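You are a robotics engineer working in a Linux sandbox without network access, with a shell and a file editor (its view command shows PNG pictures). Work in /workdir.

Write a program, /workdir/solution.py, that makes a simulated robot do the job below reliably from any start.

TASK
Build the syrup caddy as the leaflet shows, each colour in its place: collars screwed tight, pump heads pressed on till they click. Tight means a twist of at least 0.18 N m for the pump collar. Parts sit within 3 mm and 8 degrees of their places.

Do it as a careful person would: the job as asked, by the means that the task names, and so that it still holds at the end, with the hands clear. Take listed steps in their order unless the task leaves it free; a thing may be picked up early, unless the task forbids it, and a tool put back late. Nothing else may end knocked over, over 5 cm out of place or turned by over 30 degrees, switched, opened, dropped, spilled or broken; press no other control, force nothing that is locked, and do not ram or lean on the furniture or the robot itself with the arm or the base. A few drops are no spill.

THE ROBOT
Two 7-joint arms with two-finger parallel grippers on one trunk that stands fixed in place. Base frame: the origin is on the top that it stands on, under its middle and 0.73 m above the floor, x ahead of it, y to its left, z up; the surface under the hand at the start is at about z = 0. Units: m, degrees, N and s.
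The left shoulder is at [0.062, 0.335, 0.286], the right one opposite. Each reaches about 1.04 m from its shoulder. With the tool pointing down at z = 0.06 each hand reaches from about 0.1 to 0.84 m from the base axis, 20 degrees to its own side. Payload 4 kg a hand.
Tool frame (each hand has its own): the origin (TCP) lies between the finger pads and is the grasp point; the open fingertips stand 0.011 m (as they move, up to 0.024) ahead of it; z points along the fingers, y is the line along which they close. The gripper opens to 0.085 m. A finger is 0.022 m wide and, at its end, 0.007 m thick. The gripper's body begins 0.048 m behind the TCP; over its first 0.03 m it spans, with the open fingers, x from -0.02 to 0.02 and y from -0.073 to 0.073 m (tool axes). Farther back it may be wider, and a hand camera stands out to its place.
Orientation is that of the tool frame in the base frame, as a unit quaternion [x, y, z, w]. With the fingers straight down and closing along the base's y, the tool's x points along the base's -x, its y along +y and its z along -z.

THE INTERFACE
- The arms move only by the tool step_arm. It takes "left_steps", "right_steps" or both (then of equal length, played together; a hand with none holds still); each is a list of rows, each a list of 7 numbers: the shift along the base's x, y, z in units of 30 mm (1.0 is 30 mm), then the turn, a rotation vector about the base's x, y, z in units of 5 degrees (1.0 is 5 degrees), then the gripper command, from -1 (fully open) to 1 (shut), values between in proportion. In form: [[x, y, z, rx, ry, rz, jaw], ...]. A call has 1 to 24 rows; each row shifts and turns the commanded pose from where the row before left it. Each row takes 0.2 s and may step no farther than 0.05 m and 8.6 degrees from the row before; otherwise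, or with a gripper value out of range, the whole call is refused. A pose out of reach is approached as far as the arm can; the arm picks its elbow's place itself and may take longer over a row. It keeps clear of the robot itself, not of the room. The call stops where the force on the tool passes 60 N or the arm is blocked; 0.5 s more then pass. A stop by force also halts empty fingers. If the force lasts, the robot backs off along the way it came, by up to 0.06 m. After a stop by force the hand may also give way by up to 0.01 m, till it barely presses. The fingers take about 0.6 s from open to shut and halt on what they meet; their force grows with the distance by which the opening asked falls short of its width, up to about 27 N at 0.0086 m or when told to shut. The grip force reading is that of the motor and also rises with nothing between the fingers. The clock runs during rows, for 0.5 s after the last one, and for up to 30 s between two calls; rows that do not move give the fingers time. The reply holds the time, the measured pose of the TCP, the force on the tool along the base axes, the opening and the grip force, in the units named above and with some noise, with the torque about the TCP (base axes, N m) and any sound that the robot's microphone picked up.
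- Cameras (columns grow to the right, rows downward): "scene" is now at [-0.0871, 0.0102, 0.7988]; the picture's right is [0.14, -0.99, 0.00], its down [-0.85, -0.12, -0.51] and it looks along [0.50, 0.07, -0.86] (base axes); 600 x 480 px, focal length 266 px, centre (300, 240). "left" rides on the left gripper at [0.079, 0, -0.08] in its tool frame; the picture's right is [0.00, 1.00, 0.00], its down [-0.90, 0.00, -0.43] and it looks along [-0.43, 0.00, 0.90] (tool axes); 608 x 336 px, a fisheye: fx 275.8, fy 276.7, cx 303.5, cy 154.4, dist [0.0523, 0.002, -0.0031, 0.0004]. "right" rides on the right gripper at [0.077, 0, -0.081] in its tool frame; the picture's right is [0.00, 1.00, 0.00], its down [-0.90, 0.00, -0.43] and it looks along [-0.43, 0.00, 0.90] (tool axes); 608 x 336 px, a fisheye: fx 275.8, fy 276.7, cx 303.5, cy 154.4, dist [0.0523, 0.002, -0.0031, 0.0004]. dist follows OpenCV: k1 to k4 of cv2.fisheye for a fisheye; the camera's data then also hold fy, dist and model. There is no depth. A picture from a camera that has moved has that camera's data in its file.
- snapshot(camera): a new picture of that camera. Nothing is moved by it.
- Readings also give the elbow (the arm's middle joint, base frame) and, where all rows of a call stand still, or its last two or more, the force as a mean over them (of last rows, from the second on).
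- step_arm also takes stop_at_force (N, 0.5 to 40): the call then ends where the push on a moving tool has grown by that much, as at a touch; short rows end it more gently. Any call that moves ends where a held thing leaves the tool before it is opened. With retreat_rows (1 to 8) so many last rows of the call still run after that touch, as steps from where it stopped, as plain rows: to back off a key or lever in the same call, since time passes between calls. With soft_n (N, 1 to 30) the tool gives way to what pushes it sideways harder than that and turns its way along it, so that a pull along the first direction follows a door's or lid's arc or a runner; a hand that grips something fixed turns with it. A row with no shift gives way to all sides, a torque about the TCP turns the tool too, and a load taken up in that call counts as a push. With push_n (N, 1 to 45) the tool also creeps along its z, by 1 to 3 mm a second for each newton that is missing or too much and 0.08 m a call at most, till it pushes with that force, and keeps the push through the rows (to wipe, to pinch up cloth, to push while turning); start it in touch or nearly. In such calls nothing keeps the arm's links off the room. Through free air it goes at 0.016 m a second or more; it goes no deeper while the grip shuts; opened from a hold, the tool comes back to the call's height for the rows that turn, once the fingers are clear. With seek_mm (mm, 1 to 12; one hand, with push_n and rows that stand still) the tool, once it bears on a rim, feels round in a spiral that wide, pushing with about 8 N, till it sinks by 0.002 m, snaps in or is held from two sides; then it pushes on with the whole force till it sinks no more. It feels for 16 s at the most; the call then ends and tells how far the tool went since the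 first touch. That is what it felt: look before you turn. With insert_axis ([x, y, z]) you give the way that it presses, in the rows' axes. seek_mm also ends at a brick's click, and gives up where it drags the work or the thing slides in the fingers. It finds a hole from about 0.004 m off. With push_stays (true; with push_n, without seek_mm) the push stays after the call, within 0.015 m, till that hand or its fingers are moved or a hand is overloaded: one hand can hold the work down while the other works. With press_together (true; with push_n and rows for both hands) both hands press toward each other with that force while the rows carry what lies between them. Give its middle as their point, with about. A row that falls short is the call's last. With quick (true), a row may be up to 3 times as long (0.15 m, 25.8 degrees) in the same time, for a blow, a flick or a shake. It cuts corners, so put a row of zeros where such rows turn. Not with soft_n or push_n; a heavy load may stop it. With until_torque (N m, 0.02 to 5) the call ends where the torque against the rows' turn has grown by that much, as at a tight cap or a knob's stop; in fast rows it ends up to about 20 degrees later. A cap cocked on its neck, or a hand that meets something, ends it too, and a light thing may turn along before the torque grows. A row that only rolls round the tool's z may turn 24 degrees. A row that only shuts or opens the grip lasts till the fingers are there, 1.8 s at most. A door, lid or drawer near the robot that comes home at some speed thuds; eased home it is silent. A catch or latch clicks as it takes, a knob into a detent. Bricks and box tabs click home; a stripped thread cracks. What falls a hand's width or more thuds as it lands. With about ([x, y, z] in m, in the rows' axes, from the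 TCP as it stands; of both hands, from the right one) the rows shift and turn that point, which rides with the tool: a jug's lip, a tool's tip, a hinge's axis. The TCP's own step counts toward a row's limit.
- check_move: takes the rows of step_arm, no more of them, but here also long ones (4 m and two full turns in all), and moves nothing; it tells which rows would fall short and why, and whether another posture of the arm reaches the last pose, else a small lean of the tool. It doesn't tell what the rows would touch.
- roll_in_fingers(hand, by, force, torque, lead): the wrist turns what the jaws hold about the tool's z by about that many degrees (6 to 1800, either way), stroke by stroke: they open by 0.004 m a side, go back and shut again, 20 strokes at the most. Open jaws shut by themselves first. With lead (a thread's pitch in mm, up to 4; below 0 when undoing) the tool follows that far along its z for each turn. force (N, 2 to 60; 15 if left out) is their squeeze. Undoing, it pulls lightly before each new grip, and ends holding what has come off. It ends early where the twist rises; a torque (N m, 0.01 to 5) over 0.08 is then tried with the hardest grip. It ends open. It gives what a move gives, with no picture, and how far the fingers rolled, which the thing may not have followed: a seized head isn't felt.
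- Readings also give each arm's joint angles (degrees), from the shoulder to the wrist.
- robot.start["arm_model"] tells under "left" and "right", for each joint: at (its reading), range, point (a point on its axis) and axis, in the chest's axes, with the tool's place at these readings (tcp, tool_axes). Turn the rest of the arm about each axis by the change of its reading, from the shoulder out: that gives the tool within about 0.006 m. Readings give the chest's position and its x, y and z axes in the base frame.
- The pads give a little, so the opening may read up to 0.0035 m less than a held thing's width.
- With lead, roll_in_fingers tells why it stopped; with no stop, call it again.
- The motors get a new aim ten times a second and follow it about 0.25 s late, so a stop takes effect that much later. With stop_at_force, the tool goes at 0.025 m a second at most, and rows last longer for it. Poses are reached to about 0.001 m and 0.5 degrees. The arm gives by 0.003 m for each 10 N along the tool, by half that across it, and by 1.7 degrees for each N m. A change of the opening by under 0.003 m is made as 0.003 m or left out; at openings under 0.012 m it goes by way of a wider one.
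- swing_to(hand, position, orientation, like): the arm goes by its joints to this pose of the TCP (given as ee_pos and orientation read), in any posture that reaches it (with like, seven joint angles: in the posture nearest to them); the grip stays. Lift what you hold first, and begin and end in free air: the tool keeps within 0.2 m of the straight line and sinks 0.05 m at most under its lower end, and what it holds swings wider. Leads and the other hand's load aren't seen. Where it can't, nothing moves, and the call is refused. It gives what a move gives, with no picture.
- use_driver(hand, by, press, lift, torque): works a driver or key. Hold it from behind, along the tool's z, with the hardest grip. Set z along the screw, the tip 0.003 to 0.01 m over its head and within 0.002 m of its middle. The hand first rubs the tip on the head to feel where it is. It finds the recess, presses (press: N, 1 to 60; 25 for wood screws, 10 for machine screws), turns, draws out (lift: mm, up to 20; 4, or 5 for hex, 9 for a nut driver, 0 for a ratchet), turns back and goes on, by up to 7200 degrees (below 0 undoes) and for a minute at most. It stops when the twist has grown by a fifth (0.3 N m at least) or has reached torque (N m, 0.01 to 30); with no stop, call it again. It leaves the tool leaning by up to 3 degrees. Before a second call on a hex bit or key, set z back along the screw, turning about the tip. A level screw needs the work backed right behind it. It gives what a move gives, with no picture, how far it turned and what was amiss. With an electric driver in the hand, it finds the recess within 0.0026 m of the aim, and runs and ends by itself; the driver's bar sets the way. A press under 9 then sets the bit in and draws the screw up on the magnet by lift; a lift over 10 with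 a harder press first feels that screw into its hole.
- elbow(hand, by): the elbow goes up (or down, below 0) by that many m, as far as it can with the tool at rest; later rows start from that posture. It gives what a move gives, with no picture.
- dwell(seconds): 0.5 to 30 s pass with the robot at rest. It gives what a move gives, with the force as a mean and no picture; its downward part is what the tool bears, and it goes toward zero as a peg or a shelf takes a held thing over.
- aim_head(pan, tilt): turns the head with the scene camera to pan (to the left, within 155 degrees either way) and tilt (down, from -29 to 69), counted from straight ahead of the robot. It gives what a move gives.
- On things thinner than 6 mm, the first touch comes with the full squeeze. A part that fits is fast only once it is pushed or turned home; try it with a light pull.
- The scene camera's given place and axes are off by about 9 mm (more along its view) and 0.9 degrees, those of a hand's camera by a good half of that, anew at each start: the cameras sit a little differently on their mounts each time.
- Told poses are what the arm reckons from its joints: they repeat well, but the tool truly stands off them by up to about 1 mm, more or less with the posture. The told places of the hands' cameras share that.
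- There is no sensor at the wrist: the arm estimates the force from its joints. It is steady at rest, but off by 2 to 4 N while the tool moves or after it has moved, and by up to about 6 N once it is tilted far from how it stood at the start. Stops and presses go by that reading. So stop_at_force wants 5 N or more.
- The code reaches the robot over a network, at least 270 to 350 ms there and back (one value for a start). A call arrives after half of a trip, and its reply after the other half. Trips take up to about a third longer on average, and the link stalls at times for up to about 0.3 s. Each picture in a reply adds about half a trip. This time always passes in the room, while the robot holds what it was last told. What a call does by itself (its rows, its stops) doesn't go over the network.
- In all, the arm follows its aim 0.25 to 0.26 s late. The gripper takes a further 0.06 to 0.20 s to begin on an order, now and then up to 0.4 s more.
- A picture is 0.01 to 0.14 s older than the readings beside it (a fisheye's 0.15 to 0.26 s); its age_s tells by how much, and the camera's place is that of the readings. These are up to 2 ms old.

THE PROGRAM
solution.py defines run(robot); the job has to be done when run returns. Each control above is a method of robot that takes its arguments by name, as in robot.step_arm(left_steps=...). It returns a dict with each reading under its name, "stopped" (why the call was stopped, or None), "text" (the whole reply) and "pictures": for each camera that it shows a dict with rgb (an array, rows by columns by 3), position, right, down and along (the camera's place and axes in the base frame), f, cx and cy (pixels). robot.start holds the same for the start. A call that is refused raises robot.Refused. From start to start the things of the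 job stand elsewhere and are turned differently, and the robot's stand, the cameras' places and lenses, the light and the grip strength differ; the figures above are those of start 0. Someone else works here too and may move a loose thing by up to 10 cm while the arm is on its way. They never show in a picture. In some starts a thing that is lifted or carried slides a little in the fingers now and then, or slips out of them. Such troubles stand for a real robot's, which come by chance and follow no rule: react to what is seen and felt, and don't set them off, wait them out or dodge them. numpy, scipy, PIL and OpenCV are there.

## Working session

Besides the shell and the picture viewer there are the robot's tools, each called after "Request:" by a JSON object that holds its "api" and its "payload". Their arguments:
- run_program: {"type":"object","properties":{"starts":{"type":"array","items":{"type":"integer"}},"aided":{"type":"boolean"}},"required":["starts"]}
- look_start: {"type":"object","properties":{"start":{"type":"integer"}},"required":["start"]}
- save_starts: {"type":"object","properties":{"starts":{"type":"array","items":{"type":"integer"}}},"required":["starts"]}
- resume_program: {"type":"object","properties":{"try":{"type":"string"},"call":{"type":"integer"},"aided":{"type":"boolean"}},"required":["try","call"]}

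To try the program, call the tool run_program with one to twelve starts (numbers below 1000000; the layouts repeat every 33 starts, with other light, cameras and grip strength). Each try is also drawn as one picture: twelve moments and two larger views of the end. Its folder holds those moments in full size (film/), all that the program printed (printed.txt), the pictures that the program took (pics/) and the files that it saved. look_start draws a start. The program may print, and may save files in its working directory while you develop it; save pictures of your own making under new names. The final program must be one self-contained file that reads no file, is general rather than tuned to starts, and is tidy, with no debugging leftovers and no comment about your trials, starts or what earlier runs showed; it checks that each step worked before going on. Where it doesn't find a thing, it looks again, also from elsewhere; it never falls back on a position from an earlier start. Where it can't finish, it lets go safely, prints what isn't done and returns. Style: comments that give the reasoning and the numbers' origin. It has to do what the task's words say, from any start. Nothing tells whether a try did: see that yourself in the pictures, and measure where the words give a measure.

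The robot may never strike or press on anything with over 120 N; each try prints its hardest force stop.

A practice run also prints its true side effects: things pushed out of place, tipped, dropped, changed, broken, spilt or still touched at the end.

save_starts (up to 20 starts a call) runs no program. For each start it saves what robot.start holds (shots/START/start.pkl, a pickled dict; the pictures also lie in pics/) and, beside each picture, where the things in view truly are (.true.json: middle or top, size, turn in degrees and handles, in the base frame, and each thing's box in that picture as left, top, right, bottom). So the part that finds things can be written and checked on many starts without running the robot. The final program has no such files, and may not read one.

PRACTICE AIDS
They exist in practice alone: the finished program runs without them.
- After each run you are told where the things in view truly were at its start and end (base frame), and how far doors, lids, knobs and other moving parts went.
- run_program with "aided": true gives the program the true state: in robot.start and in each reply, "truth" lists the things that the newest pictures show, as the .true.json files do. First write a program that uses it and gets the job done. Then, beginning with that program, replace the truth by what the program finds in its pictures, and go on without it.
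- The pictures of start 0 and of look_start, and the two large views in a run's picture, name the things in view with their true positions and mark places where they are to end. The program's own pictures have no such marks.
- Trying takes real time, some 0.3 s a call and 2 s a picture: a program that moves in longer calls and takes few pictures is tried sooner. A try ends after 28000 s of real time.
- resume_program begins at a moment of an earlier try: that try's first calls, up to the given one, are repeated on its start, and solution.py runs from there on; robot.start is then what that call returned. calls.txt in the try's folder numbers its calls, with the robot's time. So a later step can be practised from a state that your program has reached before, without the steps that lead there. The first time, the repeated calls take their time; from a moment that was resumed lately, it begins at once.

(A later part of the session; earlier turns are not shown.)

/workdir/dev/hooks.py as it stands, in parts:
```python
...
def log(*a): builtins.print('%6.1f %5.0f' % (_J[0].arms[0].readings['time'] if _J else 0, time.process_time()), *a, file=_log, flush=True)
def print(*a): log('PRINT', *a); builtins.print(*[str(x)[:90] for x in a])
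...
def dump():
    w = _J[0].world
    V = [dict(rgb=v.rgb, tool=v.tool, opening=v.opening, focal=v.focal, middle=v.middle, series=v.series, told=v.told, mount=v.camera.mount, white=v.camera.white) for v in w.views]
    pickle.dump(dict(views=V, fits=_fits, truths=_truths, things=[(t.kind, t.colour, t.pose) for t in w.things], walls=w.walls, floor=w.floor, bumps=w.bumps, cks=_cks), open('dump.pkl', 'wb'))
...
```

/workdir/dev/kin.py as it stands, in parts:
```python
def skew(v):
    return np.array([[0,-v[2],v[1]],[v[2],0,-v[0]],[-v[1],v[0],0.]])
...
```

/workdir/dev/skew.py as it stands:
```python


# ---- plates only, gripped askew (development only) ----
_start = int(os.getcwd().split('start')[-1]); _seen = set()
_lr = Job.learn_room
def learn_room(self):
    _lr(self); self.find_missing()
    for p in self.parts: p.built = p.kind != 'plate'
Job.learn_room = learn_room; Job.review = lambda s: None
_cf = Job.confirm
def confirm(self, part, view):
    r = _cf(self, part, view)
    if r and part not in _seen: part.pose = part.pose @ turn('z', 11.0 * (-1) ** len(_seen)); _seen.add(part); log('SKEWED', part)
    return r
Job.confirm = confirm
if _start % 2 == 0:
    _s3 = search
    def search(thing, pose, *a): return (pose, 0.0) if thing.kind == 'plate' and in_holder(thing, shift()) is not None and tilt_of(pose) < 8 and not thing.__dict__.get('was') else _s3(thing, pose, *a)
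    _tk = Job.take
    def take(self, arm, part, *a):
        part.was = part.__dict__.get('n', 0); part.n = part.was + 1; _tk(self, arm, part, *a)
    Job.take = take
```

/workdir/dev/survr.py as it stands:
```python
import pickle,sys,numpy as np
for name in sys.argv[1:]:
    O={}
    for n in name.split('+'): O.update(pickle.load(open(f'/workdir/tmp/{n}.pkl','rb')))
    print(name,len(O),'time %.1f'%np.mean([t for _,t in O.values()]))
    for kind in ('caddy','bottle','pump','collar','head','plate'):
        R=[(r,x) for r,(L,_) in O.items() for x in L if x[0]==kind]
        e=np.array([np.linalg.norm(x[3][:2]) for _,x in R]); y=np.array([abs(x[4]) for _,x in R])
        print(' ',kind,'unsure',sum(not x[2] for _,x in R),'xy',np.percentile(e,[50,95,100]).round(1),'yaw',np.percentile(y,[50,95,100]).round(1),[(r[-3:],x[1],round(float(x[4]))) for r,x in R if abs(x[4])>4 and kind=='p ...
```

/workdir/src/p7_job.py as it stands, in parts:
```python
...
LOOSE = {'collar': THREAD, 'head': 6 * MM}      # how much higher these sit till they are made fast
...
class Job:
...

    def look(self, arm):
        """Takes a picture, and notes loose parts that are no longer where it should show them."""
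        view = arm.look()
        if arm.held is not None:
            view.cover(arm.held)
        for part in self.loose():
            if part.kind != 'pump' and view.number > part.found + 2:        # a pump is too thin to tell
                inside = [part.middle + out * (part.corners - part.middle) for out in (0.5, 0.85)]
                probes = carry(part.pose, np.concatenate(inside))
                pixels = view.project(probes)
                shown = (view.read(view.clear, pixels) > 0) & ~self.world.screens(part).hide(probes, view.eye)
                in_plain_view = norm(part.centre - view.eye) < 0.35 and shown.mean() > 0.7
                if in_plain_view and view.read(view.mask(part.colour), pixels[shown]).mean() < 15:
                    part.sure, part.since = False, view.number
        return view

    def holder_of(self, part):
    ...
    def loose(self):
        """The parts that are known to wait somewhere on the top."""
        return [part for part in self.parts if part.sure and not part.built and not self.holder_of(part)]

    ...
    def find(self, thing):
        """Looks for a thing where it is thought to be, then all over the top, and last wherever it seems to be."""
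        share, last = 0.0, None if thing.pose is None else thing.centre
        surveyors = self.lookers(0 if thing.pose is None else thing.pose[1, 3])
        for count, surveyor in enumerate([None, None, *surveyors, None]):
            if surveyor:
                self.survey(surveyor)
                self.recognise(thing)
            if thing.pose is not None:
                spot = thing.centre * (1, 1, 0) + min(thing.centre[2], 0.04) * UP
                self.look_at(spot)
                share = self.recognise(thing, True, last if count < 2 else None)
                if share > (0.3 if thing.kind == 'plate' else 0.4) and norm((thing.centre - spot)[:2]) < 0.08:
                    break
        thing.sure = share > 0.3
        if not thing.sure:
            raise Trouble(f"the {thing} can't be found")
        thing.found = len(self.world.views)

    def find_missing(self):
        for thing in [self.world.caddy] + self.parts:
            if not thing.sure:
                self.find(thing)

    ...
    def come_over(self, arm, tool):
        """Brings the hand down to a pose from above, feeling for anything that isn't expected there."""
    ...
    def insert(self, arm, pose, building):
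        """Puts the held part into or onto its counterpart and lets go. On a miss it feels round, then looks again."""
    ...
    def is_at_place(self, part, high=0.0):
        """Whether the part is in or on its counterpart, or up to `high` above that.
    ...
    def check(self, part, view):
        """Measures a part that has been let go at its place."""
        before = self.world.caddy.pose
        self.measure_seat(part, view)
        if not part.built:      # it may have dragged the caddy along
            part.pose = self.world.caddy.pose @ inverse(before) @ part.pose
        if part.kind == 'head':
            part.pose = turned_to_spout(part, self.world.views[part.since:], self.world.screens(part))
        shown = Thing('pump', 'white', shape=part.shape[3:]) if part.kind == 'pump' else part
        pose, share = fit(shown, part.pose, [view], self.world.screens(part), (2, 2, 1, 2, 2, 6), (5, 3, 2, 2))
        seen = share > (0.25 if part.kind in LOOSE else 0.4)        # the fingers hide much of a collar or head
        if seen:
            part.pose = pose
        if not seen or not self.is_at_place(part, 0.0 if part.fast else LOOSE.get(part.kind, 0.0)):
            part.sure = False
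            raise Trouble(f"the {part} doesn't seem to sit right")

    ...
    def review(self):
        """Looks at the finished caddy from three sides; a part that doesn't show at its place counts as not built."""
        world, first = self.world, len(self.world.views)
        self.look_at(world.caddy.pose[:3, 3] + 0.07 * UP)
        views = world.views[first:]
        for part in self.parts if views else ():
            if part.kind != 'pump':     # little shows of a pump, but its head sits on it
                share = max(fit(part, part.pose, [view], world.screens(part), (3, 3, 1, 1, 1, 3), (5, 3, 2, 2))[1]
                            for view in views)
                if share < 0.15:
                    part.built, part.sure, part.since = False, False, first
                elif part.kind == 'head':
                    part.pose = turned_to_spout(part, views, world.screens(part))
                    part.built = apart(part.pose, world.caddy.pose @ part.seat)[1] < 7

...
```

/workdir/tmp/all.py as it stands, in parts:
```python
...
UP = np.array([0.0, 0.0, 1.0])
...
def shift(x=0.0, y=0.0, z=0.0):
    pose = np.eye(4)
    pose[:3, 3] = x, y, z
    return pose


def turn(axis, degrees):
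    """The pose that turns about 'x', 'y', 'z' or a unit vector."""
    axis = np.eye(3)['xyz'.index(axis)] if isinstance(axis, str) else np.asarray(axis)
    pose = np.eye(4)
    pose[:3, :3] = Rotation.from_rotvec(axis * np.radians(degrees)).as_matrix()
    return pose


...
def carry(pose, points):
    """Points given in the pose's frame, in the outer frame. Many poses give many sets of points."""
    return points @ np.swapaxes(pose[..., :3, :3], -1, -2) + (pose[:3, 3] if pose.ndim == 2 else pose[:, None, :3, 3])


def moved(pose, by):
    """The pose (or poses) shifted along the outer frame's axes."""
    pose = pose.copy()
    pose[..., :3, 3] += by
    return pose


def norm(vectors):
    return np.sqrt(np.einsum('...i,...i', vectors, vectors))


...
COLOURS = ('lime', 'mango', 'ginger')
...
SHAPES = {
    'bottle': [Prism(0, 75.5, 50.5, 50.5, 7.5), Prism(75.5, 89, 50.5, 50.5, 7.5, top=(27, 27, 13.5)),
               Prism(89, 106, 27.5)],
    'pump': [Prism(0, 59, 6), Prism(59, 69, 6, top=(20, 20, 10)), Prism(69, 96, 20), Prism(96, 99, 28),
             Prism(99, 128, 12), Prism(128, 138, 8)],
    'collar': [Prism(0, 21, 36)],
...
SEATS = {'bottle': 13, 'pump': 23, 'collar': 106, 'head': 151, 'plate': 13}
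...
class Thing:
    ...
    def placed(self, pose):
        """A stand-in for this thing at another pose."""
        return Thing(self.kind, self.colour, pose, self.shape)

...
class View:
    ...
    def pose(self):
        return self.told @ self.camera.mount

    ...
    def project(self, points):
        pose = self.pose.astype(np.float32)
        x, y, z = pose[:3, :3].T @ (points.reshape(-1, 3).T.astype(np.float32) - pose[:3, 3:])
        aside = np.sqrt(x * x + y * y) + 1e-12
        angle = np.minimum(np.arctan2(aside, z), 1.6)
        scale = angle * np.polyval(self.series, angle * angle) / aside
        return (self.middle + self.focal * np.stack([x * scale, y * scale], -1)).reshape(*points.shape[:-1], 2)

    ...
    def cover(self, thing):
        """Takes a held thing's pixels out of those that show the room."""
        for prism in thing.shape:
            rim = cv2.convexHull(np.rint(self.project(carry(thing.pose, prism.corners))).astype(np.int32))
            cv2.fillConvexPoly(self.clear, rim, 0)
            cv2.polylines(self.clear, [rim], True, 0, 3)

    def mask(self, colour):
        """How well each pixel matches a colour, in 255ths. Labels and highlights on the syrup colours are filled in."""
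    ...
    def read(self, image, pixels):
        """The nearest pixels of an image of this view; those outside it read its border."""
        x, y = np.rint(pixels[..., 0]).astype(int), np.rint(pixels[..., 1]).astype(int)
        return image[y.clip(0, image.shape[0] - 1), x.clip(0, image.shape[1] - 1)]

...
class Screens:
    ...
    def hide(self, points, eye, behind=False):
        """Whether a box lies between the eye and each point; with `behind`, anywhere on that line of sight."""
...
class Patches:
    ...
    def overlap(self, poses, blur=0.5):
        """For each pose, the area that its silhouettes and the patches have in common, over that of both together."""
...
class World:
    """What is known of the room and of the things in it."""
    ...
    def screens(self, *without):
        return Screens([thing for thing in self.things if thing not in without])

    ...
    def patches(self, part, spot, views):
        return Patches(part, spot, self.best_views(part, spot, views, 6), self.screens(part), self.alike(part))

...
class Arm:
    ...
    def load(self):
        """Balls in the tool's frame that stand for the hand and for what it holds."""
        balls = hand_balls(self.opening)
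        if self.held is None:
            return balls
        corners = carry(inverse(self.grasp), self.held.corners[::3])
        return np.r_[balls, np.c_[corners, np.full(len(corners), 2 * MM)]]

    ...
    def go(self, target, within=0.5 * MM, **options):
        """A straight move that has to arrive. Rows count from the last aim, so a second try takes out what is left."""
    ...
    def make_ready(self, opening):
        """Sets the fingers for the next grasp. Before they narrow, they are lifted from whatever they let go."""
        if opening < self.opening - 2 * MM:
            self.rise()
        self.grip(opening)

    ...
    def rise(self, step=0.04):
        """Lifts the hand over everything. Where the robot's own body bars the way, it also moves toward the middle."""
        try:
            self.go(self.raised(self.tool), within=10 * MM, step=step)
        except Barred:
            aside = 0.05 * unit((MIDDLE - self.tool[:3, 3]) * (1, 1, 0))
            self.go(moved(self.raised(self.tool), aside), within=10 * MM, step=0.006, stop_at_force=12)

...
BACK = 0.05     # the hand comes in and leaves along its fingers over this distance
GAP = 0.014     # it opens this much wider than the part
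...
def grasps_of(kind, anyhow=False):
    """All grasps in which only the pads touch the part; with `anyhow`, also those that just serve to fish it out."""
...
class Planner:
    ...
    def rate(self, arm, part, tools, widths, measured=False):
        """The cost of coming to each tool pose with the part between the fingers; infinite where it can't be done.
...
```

```bash
cd /workdir; python3 - <<'E'
p='src/p7_job.py'; s=open(p).read()
def rep(old,new):
    global s
    assert s.count(old)==1,old; s=s.replace(old,new)
rep('''    def look(self, arm):
        """Takes a picture, and notes loose parts that are no longer where it should show them."""
        view = arm.look()
        if arm.held is not None:
            view.cover(arm.held)
        for part in self.loose():
            if part.kind != 'pump' and view.number > part.found + 2:        # a pump is too thin to tell
                inside = [part.middle + out * (part.corners - part.middle) for out in (0.5, 0.85)]
                probes = carry(part.pose, np.concatenate(inside))
                pixels = view.project(probes)
                shown = (view.read(view.clear, pixels) > 0) & ~self.world.screens(part).hide(probes, view.eye)
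                in_plain_view = norm(part.centre - view.eye) < 0.35 and shown.mean() > 0.7
                if in_plain_view and view.read(view.mask(part.colour), pixels[shown]).mean() < 15:
                    part.sure, part.since = False, view.number
        return view
''','''    def is_gone(self, part, view):
        """Whether a picture plainly shows the part's place, but not its colour there. A pump is too thin to tell."""
        inside = [part.middle + out * (part.corners - part.middle) for out in (0.5, 0.85)]
        probes = carry(part.pose, np.concatenate(inside))
        pixels = view.project(probes)
        shown = (view.read(view.clear, pixels) > 0) & ~self.world.screens(part).hide(probes, view.eye)
        in_plain_view = part.kind != 'pump' and norm(part.centre - view.eye) < 0.35 and shown.mean() > 0.7
        return in_plain_view and view.read(view.mask(part.colour), pixels[shown]).mean() < 15

    def look(self, arm):
        """Takes a picture, and notes loose parts that are no longer where it should show them."""
        view = arm.look()
        if arm.held is not None:
            view.cover(arm.held)
        for part in self.loose():
            if view.number > part.found + 2 and self.is_gone(part, view):
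                part.sure, part.since = False, view.number
        return view
''')
rep('''        seen = share > (0.25 if part.kind in LOOSE else 0.4)        # the fingers hide much of a collar or head
''','''        # The fingers hide much of a collar or head. An empty slot has a plate's outline, but not its colour.
        seen = share > (0.25 if part.kind in LOOSE else 0.4) and not self.is_gone(part, view)
''')
rep('''                if share < 0.15:
                    part.built,''','''                if share < 0.15 or any(self.is_gone(part, view) for view in views):
                    part.built,''')
rep('''        thing.found = len(self.world.views)
''','''        thing.found, thing.built = len(self.world.views), thing.built and self.is_at_place(thing)
''')
open(p,'w').write(s)
E
awk 'length>120' src/p*.py; grep -n "sure" src/p7_job.py | cut -c1-150; cat > dev/flip.py <<'E'


# ---- plates only, turned to a face pinch (development only) ----
_seen = set()
_lr = Job.learn_room
def learn_room(self):
    _lr(self); self.find_missing()
    for p in self.parts: p.built = p.kind != 'plate'
Job.learn_room = learn_room; Job.review = lambda s: None
_tk = Job.take
def take(self, arm, part, grasp, tool):
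    if part in _seen or grasp.style[0] != 0 or len(_seen) > 1: return _tk(self, arm, part, grasp, tool)
    _seen.add(part)
    G = [g for g in grasps_of('plate') if g.style[:2] == (1, 0)]
    c = self.planner.rate(arm, part, part.pose @ np.array([g.pose for g in G]), np.array([g.width for g in G]))
    if c.min() == np.inf: log('NOFLIP'); return _tk(self, arm, part, grasp, tool)
    g = G[c.argmin()]; t = part.pose @ g.pose
    arm.rise(); arm.make_ready(g.width + GAP); self.come_over(arm, t @ shift(z=-BACK)); _tk(self, arm, part, g, t); arm.rise(0.02)
    arm.grasp, arm.width = arm.grasp @ turn('z', 90), 0.0456; log('FLIPPED', part); arm.go(moved(arm.tool, 0.005 * UP))
Job.take = take
E
cat > dev/x10.py <<'E'
"""false alarms of is_gone on built parts in the review pictures, and on check pictures"""
from world import *
import glob,re,collections
n=collections.Counter(); bad=[]
for d in sorted(glob.glob('/workdir/runs/0*/dump.pkl')):
    run=d.split('/')[-2]
    if not '016'<=run[:3]<='021': continue
    L=open(f'/workdir/runs/{run}/log.txt').read()
    if 'The caddy is built' not in L or '> review' not in L: continue
    D=load(run); j=Job.__new__(Job); j.world=World(); j.world.things=[Thing(k,c,p) for k,c,p in D['things'] if k in SHAPES]
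    for t in j.world.things:
        if t.kind in SEATS and t.kind!='pump':
            for v in D['V'][-3:]:
                g=j.is_gone(t,v); n[t.kind]+=1
                if g: bad.append((run,t.kind,t.colour,v.number))
                if t.kind=='plate':
                    e=t.placed(t.pose); e.colour=[c for c in COLOURS if c!=t.colour][0]; j.world.things.remove(t); n['detect']+=bool(j.is_gone(e,v)); j.world.things.insert(0,t) if False else j.world.things.append(t) if False else None; j.world.things=j.world.things+[t]
print(n,len(bad),bad)
E
sed -i 's/for t in j.world.things:/for t in list(j.world.things):/' dev/x10.py; cd dev; python3 x10.py; cd ..; sh dev/mk.sh dev/flip.py
```

```text
81:            thing.sure = self.recognise(thing) > 0.45
114:        thing.sure, thing.since = False, len(self.world.views)
132:                part.sure, part.since = False, view.number
140:        return [part for part in self.parts if part.sure and not part.built and not self.holder_of(part)]
195:        thing.sure = share > 0.3
196:        if not thing.sure:
202:            if not thing.sure:
227:    def measure_held(self, arm):
254:    def measure_seat(self, part, view):
312:            if not all(other.sure for other in self.parts):
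318:                part.sure, part.since = False, view.number
321:            part.sure, tool = True, part.pose @ grasp.pose
322:            if apart(part.pose, planned)[1] > 12 or not all(other.sure for other in self.parts) \
323:                    or self.planner.rate(arm, part, tool[None], np.array([grasp.width]), measured=True)[0] == np.inf:
334:            self.measure_held(arm)
358:        arm.mishaps, arm.astray, part.sure = 0, False, True
365:        part.sure = True
371:            view = self.measure_held(arm)
396:                pose = nearest_alike(part.kind, self.measure_seat(part, view), pose)
452:            collar.sure = False
465:        collar.pose, collar.sure = self.world.caddy.pose @ collar.seat, True
486:                self.measure_held(arm)
495:            part.sure = False
503:        self.measure_held(giver)
511:        self.measure_held(taker)
542:        """Measures a part that has been let go at its place."""
544:        self.measure_seat(part, view)
556:            part.sure = False
602:                    part.built, part.sure, part.since = False, False, first
633:                    part.sure, self.planner.bold = False, tries[part] > 1
Counter({'bottle': 468, 'head': 468, 'plate': 468, 'collar': 468, 'detect': 127}) 6 [('017_start73', 'plate', 'mango', 138), ('017_start73', 'plate', 'ginger', 138), ('018_start82', 'plate', 'mango', 158), ('019_start133', 'plate', 'mango', 122), ('019_start135', 'plate', 'mango', 111), ('019_start139', 'plate', 'mango', 112)]
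2478 solution.py
```

```bash
cd /workdir/dev; cat > x10.py <<'E'
from world import *
import glob,re,collections
R=collections.defaultdict(list)
for d in sorted(glob.glob('/workdir/runs/0*/dump.pkl')):
    run=d.split('/')[-2]
    if not '016'<=run[:3]<='021': continue
    L=open(f'/workdir/runs/{run}/log.txt').read()
    if 'The caddy is built' not in L or '> review' not in L: continue
    D=load(run); j=Job.__new__(Job); w=j.world=World(); w.things=[Thing(k,c,p) for k,c,p in D['things'] if k in SHAPES]; V=D['V'][-3:]
    for t in list(w.things):
        if t.kind in ('plate','head','bottle'):
            R[t.kind].append((w.patches(t,t.centre,V).overlap(t.pose[None])[0],run,t.colour))
            c=t.colour; t.colour=[x for x in COLOURS if x!=c][len(R[t.kind])%2]
            R[t.kind+' absent'].append((w.patches(t,t.centre,V).overlap(t.pose[None])[0],run,t.colour)); t.colour=c
for k,v in R.items():
    a=np.array([x[0] for x in v]); print(k,len(a),np.percentile(a,[0,2,10,50,90,98,100]).round(2))
print(sorted(R['plate'])[:6])
E
python3 x10.py
```

```text
bottle 156 [0.34 0.35 0.38 0.49 0.58 0.62 0.69]
bottle absent 156 [0.   0.   0.   0.   0.   0.01 0.05]
head 156 [0.68 0.73 0.79 0.92 1.02 1.06 1.08]
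head absent 156 [0.   0.   0.   0.   0.   0.   0.01]
plate 156 [0.   0.06 0.14 0.33 0.58 0.66 0.82]
plate absent 156 [0.   0.   0.   0.   0.   0.02 0.03]
[(np.float64(0.00116290693908841), '017_start73', 'ginger'), (np.float64(0.030789013446306916), '017_start73', 'mango'), (np.float64(0.03266059008802172), '019_start142', 'mango'), (np.float64(0.060417257336446824), '018_start82', 'mango'), (np.float64(0.07501207045760101), '019_start139', 'mango'), (np.float64(0.08740067103755998), '016_start31', 'mango')]
```

Request:
{"api": "run_program", "payload": {"starts": [188,3,6], "aided": true}}

```text
start 188: the program ran to its end; ended at 393 s after 152 calls; force stops 0; side effects: none; picture: runs/036_start188/film.png
truly, at the start (base frame, m): syrup caddy middle [0.38, 0.0, 0.023], turned -90.0 degrees; lime pump bottle middle [0.49, 0.122, 0.053], turned -129.0 degrees; syrup pump middle [0.303, -0.23, 0.078], turned -87.0 degrees; lime name plate middle [0.396, -0.345, 0.027], turned -87.0 degrees; mango pump bottle middle [0.162, 0.344, 0.053], turned -39.0 degrees; syrup pump middle [0.389, -0.226, 0.078], turned -87.0 degrees; mango name plate middle [0.482, -0.34, 0.027], turned -87.0 degrees; ginger pump bottle middle [0.374, 0.204, 0.062], turned -50.0 degrees; syrup pump middle [0.475, -0.221, 0.078], turned -87.0 degrees; ginger name plate middle [0.31, -0.349, 0.027], turned -87.0 degrees; pump collar middle [0.253, 0.011, 0.011], turned -35.0 degrees; pump head middle [0.306, -0.284, 0.021], turned 84.0 degrees; pump collar middle [0.248, 0.451, 0.011], turned 3.0 degrees; pump head middle [0.216, -0.155, 0.012], turned 144.0 degrees; pump collar middle [0.498, -0.072, 0.011], turned -118.0 degrees; pump head middle [0.391, -0.283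, 0.021], turned -87.0 degrees
truly, at the end (base frame, m): syrup caddy middle [0.38, 0.0, 0.023], turned -90.0 degrees; lime pump bottle middle [0.49, 0.122, 0.053], turned -129.0 degrees; syrup pump middle [0.303, -0.23, 0.078], turned -87.0 degrees; lime name plate middle [0.339, 0.088, 0.031], turned -90.0 degrees; mango pump bottle middle [0.162, 0.344, 0.053], turned -39.0 degrees; syrup pump middle [0.389, -0.226, 0.078], turned -87.0 degrees; mango name plate middle [0.34, 0.0, 0.031], turned -90.0 degrees; ginger pump bottle middle [0.374, 0.204, 0.062], turned -50.0 degrees; syrup pump middle [0.475, -0.222, 0.078], turned -87.0 degrees; ginger name plate middle [0.34, -0.088, 0.031], turned -90.0 degrees; pump collar middle [0.253, 0.011, 0.011], turned -35.0 degrees; pump head middle [0.306, -0.284, 0.021], turned 84.0 degrees; pump collar middle [0.248, 0.451, 0.011], turned 3.0 degrees; pump head middle [0.216, -0.155, 0.012], turned 144.0 degrees; pump collar middle [0.498, -0.072, 0.011], turned -118.0 degrees; pump head middle [0.391, -0.283, 0.021], turned -87.0 degrees
Trying again: the lime plate slid to a narrower place in the fingers.
Trying again: the lime plate doesn't seem to sit right.
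The caddy is built.

start 3: the program ran to its end; ended at 488 s after 188 calls; force stops 0; side effects: none; picture: runs/036_start3/film.png
truly, at the start (base frame, m): syrup caddy middle [0.354, 0.02, 0.023], turned -105.0 degrees; lime pump bottle middle [0.238, 0.435, 0.053], turned -179.0 degrees; syrup pump middle [0.254, -0.215, 0.078], turned -90.0 degrees; lime name plate middle [0.34, -0.334, 0.027], turned -90.0 degrees; mango pump bottle middle [0.438, 0.417, 0.062], turned 32.0 degrees; syrup pump middle [0.34, -0.215, 0.078], turned -90.0 degrees; mango name plate middle [0.426, -0.334, 0.027], turned -90.0 degrees; ginger pump bottle middle [0.349, 0.398, 0.062], turned -10.0 degrees; syrup pump middle [0.426, -0.215, 0.078], turned -90.0 degrees; ginger name plate middle [0.254, -0.334, 0.027], turned -90.0 degrees; pump collar middle [0.286, 0.228, 0.02], turned -168.0 degrees; pump head middle [0.495, -0.393, 0.012], turned 75.0 degrees; pump collar middle [0.428, 0.327, 0.02], turned -77.0 degrees; pump head middle [0.108, -0.175, 0.012], turned 66.0 degrees; pump collar middle [0.627, 0.269, 0.011], turned -77.0 degrees; pump head middle [0.339, -0.272, 0.021], turned -90.0 degrees
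truly, at the end (base frame, m): syrup caddy middle [0.354, 0.02, 0.023], turned -105.0 degrees; lime pump bottle middle [0.238, 0.435, 0.053], turned -179.0 degrees; syrup pump middle [0.253, -0.215, 0.078], turned -90.0 degrees; lime name plate middle [0.337, 0.116, 0.031], turned 75.0 degrees; mango pump bottle middle [0.438, 0.417, 0.062], turned 32.0 degrees; syrup pump middle [0.339, -0.215, 0.078], turned -90.0 degrees; mango name plate middle [0.315, 0.03, 0.031], turned -104.0 degrees; ginger pump bottle middle [0.349, 0.398, 0.062], turned -10.0 degrees; syrup pump middle [0.426, -0.215, 0.078], turned -90.0 degrees; ginger name plate middle [0.293, -0.055, 0.031], turned -105.0 degrees; pump collar middle [0.286, 0.228, 0.02], turned -168.0 degrees; pump head middle [0.495, -0.393, 0.012], turned 75.0 degrees; pump collar middle [0.428, 0.327, 0.02], turned -77.0 degrees; pump head middle [0.108, -0.175, 0.012], turned 66.0 degrees; pump collar middle [0.627, 0.269, 0.011], turned -77.0 degrees; pump head middle [0.339, -0.272, 0.021], turned -90.0 degrees
Trying again: the ginger plate slid to a narrower place in the fingers.
Trying again: the lime plate slid to a narrower place in the fingers.
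The caddy is built.

start 6: the program ran to its end; ended at 408 s after 150 calls; force stops 0; side effects: none; picture: runs/036_start6/film.png
truly, at the start (base frame, m): syrup caddy middle [0.372, 0.006, 0.023], turned -98.0 degrees; lime pump bottle middle [0.601, 0.283, 0.053], turned -12.0 degrees; syrup pump middle [0.304, -0.215, 0.078], turned -90.0 degrees; lime name plate middle [0.39, -0.334, 0.027], turned -90.0 degrees; mango pump bottle middle [0.474, 0.285, 0.062], turned 113.0 degrees; syrup pump middle [0.39, -0.215, 0.078], turned -90.0 degrees; mango name plate middle [0.476, -0.334, 0.027], turned -90.0 degrees; ginger pump bottle middle [0.457, 0.442, 0.026], turned 90.0 degrees; syrup pump middle [0.476, -0.215, 0.078], turned -90.0 degrees; ginger name plate middle [0.304, -0.334, 0.027], turned -90.0 degrees; pump collar middle [0.195, -0.031, 0.011], turned -116.0 degrees; pump head middle [0.392, -0.418, 0.012], turned -27.0 degrees; pump collar middle [0.509, 0.208, 0.02], turned -104.0 degrees; pump head middle [0.588, -0.351, 0.012], turned 148.0 degrees; pump collar middle [0.175, 0.309, 0.011], turned -97.0 degrees; pump head middle [0.389, -0.272, 0.021], turned -90.0 degrees
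truly, at the end (base frame, m): syrup caddy middle [0.372, 0.004, 0.023], turned -98.0 degrees; lime pump bottle middle [0.601, 0.283, 0.053], turned -12.0 degrees; syrup pump middle [0.304, -0.215, 0.078], turned -90.0 degrees; lime name plate middle [0.345, 0.097, 0.031], turned 81.0 degrees; mango pump bottle middle [0.474, 0.285, 0.062], turned 113.0 degrees; syrup pump middle [0.39, -0.215, 0.078], turned -90.0 degrees; mango name plate middle [0.333, 0.01, 0.031], turned -98.0 degrees; ginger pump bottle middle [0.457, 0.442, 0.026], turned 90.0 degrees; syrup pump middle [0.476, -0.215, 0.078], turned -90.0 degrees; ginger name plate middle [0.32, -0.077, 0.031], turned 82.0 degrees; pump collar middle [0.195, -0.031, 0.011], turned -116.0 degrees; pump head middle [0.392, -0.418, 0.012], turned -27.0 degrees; pump collar middle [0.509, 0.208, 0.02], turned -104.0 degrees; pump head middle [0.588, -0.351, 0.012], turned 148.0 degrees; pump collar middle [0.175, 0.309, 0.011], turned -97.0 degrees; pump head middle [0.389, -0.272, 0.021], turned -90.0 degrees
Trying again: the lime plate slid to a narrower place in the fingers.
The caddy is built.
```

```bash
cd /workdir/dev; sed -i "s/if t.kind in ('plate','head','bottle'):/if t.kind in ('collar',):/; s/R\['plate'\]/R['collar']/" x10.py; python3 x10.py; cd ..; n=$(grep -n "sit right" runs/036_start188/log.txt | head -1 | cut -d: -f1); sed -n "$((n-14)),$((n+12))p" runs/036_start188/log.txt | sed -E 's/ q \[[^]]*\]//' | cut -c1-200; python3 dev/survr.py s_new
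```

```text
collar 156 [0. 0. 0. 0. 0. 0. 0.]
collar absent 156 [0. 0. 0. 0. 0. 0. 0.]
[(np.float64(0.0), '016_start20', 'black'), (np.float64(0.0), '016_start20', 'black'), (np.float64(0.0), '016_start20', 'black'), (np.float64(0.0), '016_start21', 'black'), (np.float64(0.0), '016_start21', 'black'), (np.float64(0.0), '016_start21', 'black')]
 313.1    48    117 step_arm r {'right_steps': 23, 'stop_at_force': 12} [339.7 87.5 79.6|t179.7 y0.2] F [1.9, -1.2, -0.5] w 0.0458 
 313.1    48     fit lime plate v31 [339.7 87.5 40.0|t0.4 y89.7] -> [339.1 87.3 39.9|t0.8 y89.5] share 0.65
 313.1    48     search lime plate v31 [339.7 87.5 40.0|t0.4 y89.7] -> [339.1 86.4 40.0|t1.1 y90.1] share 0.68
 313.1    48 = measure_held (right) -> v31 [339.1 87.3 39.9|t0.8 y89.5] ERR[-1.7  0.3 -1.1] true t2 y-90.0 inhand [-0.7 0.3 39.6|t179.1 y-89.3]
 313.1    48     fit metal caddy v31 [379.3 -0.4 -0.5|t0.3 y-90.0] -> [379.2 -1.5 -0.4|t0.3 y-90.2] share 0.62
 313.1    48 = measure_seat (lime plate v31) -> [339.5 86.7 12.1|t0.3 y-90.2] caddy [379.2 -1.5 -0.5|t0.3 y-90.2] ERR[-0.9 -1.4 -1. ] true t0 y-90.0
 315.7    48    119 step_arm r {'right_steps': 3, 'stop_at_force': 12} [339.5 87.8 67.1|t178.8 y0.7] F [0.1, 0.4, 1.3] w 0.0458 
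 318.3    48    120 step_arm r {'right_steps': 8, 'stop_at_force': 8} [337.9 87.7 52.0|t179.2 y0.5] F [-2.0, 1.3, 6.6] w 0.0458 
 318.3    48 = lower (right [339.5 86.7 12.1|t0.3 y89.8] 0.009 8) -> None high 0.2
 320.1    48    121 step_arm r {'right_steps': 1} [337.8 87.6 51.9|t179.2 y0.5] F [1.7, 1.1, 0.3] w 0.0595 
 321.8    48    122 step_arm r {'right_steps': 4} [338.2 86.5 99.1|t178.9 y0.3] F [1.1, 0.7, -0.5] w 0.0595 
 321.8    48     fit metal caddy v32 [379.2 -1.5 -0.5|t0.3 y-90.2] -> [379.1 -1.6 -0.4|t0.3 y-90.2] share 0.63
 321.8    48 = measure_seat (lime plate v32) -> [339.3 86.5 12.1|t0.3 y-90.2] caddy [379.1 -1.6 -0.5|t0.3 y-90.2] ERR[-1.  -1.6 -1. ] true t0 y-90.0
 321.8    48     fit lime plate v32 [339.3 86.5 12.1|t0.3 y89.8] -> [339.1 86.7 12.0|t0.4 y89.2] share 0.32
 321.8    48 ! check (lime plate v32) the lime plate doesn't seem to sit right
 321.8    48 ! build_in (lime plate) the lime plate doesn't seem to sit right
 321.8    48 PRINT Trying again: the lime plate doesn't seem to sit right.
 321.8    48 CK 3 call 123
 321.8    48 > build_in (lime plate)
 321.8    48 > find (lime plate)
 321.8    48 > look_at ([0.3392 0.0866 0.0301])
 324.2    48    124 step_arm r {'right_steps': 3} [338.1 86.1 193.0|t178.7 y0.5] F [0.7, 0.7, -1.9] w 0.0595 
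 327.9    48    125 swing_to r {} [349.9 -310.0 660.1|t144.9 y0.0] F [1.9, 0.7, 1.7] w 0.0595 
 331.3    48    126 swing_to l {} [325.4 12.0 187.2|t149.8 y-99.8] F [1.6, 0.7, -0.6] w 0.0851 
 334.9    48    128 swing_to l {} [267.9 61.3 187.1|t150.0 y-160.0] F [1.5, -1.8, -3.8] w 0.0851 
 341.7    48    130 swing_to l {} [376.4 152.2 187.2|t150.0 y59.8] F [0.2, 1.6, 3.1] w 0.0851 
 341.7    50 = recognise (lime plate True [0.3392 0.0866 0.0301]) -> 0.5953 [338.1 87.0 12.6|t0.2 y89.1] ERR[-1.  -1.  -0.4] true t5 y-90.0
s_new 36 time 49.3
  caddy unsure 1 xy [0.7 1.7 2.2] yaw [0.2 0.5 0.7] []
  bottle unsure 2 xy [ 1.6  4.1 32.8] yaw [0.3 1.4 1.9] []
  pump unsure 0 xy [1.  2.  2.7] yaw [0. 0. 0.] []
  collar unsure 1 xy [0.9 2.2 3.3] yaw [0. 0. 0.] []
  head unsure 2 xy [ 1.2  3.8 27.3] yaw [  0.8   2.9 156.7] []
  plate unsure 10 xy [1.2 3.1 8.6] yaw [ 1.1  8.2 11.3] [('156', 'mango', 4), ('162', 'mango', 7), ('171', 'mango', 10), ('172', 'mango', 10), ('176', 'mango', 8), ('178', 'mango', 11), ('180', 'mango', 8), ('186', 'mango', 11), ('187', 'mango', 7), ('188', 'mango', 6), ('189', 'mango', 7), ('192', 'mango', 9)]
```

```bash
cd /workdir; python3 - <<'E'
p='src/p7_job.py'; s=open(p).read()
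def rep(old,new):
    global s
    assert s.count(old)==1,old; s=s.replace(old,new)
rep('''                if share < 0.15 or any(self.is_gone(part, view) for view in views):
''','''                # A part's colour overlaps its silhouette by 0.1 to 1, and an empty place by 0.03 at most.
                overlap = world.patches(part, part.centre, views).overlap(part.pose[None])[0]
                if share < 0.15 or part.colour in COLOURS and overlap < 0.04:
''')
open(p,'w').write(s)
E
awk 'length>120' src/p*.py; sed -n '/def review/,/def build(/p' src/p7_job.py; cat src/p*.py > tmp/final.py; python3 tmp/lint.py | grep -v "unused local"; cp tmp/final.py solution.py; python3 -m py_compile solution.py; rm -rf __pycache__; mkdir -p tmp/src_v8; cp src/p*.py tmp/src_v8; cp solution.py tmp/final_037.py
```

```text
    def review(self):
        """Looks at the finished caddy from three sides; a part that doesn't show at its place counts as not built."""
        world, first = self.world, len(self.world.views)
        self.look_at(world.caddy.pose[:3, 3] + 0.07 * UP)
        views = world.views[first:]
        for part in self.parts if views else ():
            if part.kind != 'pump':     # little shows of a pump, but its head sits on it
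                share = max(fit(part, part.pose, [view], world.screens(part), (3, 3, 1, 1, 1, 3), (5, 3, 2, 2))[1]
                            for view in views)
                # A part's colour overlaps its silhouette by 0.1 to 1, and an empty place by 0.03 at most.
                overlap = world.patches(part, part.centre, views).overlap(part.pose[None])[0]
                if share < 0.15 or part.colour in COLOURS and overlap < 0.04:
                    part.built, part.sure, part.since = False, False, first
                elif part.kind == 'head':
                    part.pose = turned_to_spout(part, views, world.screens(part))
                    part.built = apart(part.pose, world.caddy.pose @ part.seat)[1] < 7

    def build(self):
unused globals {'run'}
unused def __post_init__
unused def __str__
["SOCKET_Y, SLOT_Y = 16, -40      # mm from the caddy's middle; x runs to the right as seen from the slots", "SYMMETRY = {'bottle': 4, 'pump': 24, 'collar': 24, 'head': 1, 'plate': 2}   # round parts are tried every 15 degrees", "HOLDERS = {'pump': 'tube', 'plate': 'stand'}    # what these parts stand in at the start", "        # Patches of colour hardly tell a part's ends apart, but its edges do: so it is also tried end for end."]
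```

```bash
cd /workdir; sed -i "s/# A part's colour overlaps its silhouette by 0.1 to 1, and an empty place by 0.03 at most./# A part's colour mostly overlaps its silhouette by over 0.1, and an empty place by 0.03 at most./" src/p7_job.py; awk 'length>120' src/p*.py; cat src/p*.py > solution.py; cp src/p*.py tmp/src_v8; cp solution.py tmp/final_037.py; python3 -c "import ast;ast.parse(open('solution.py').read())"; wc solution.py
```

```text
  2350  16722 131326 solution.py
```

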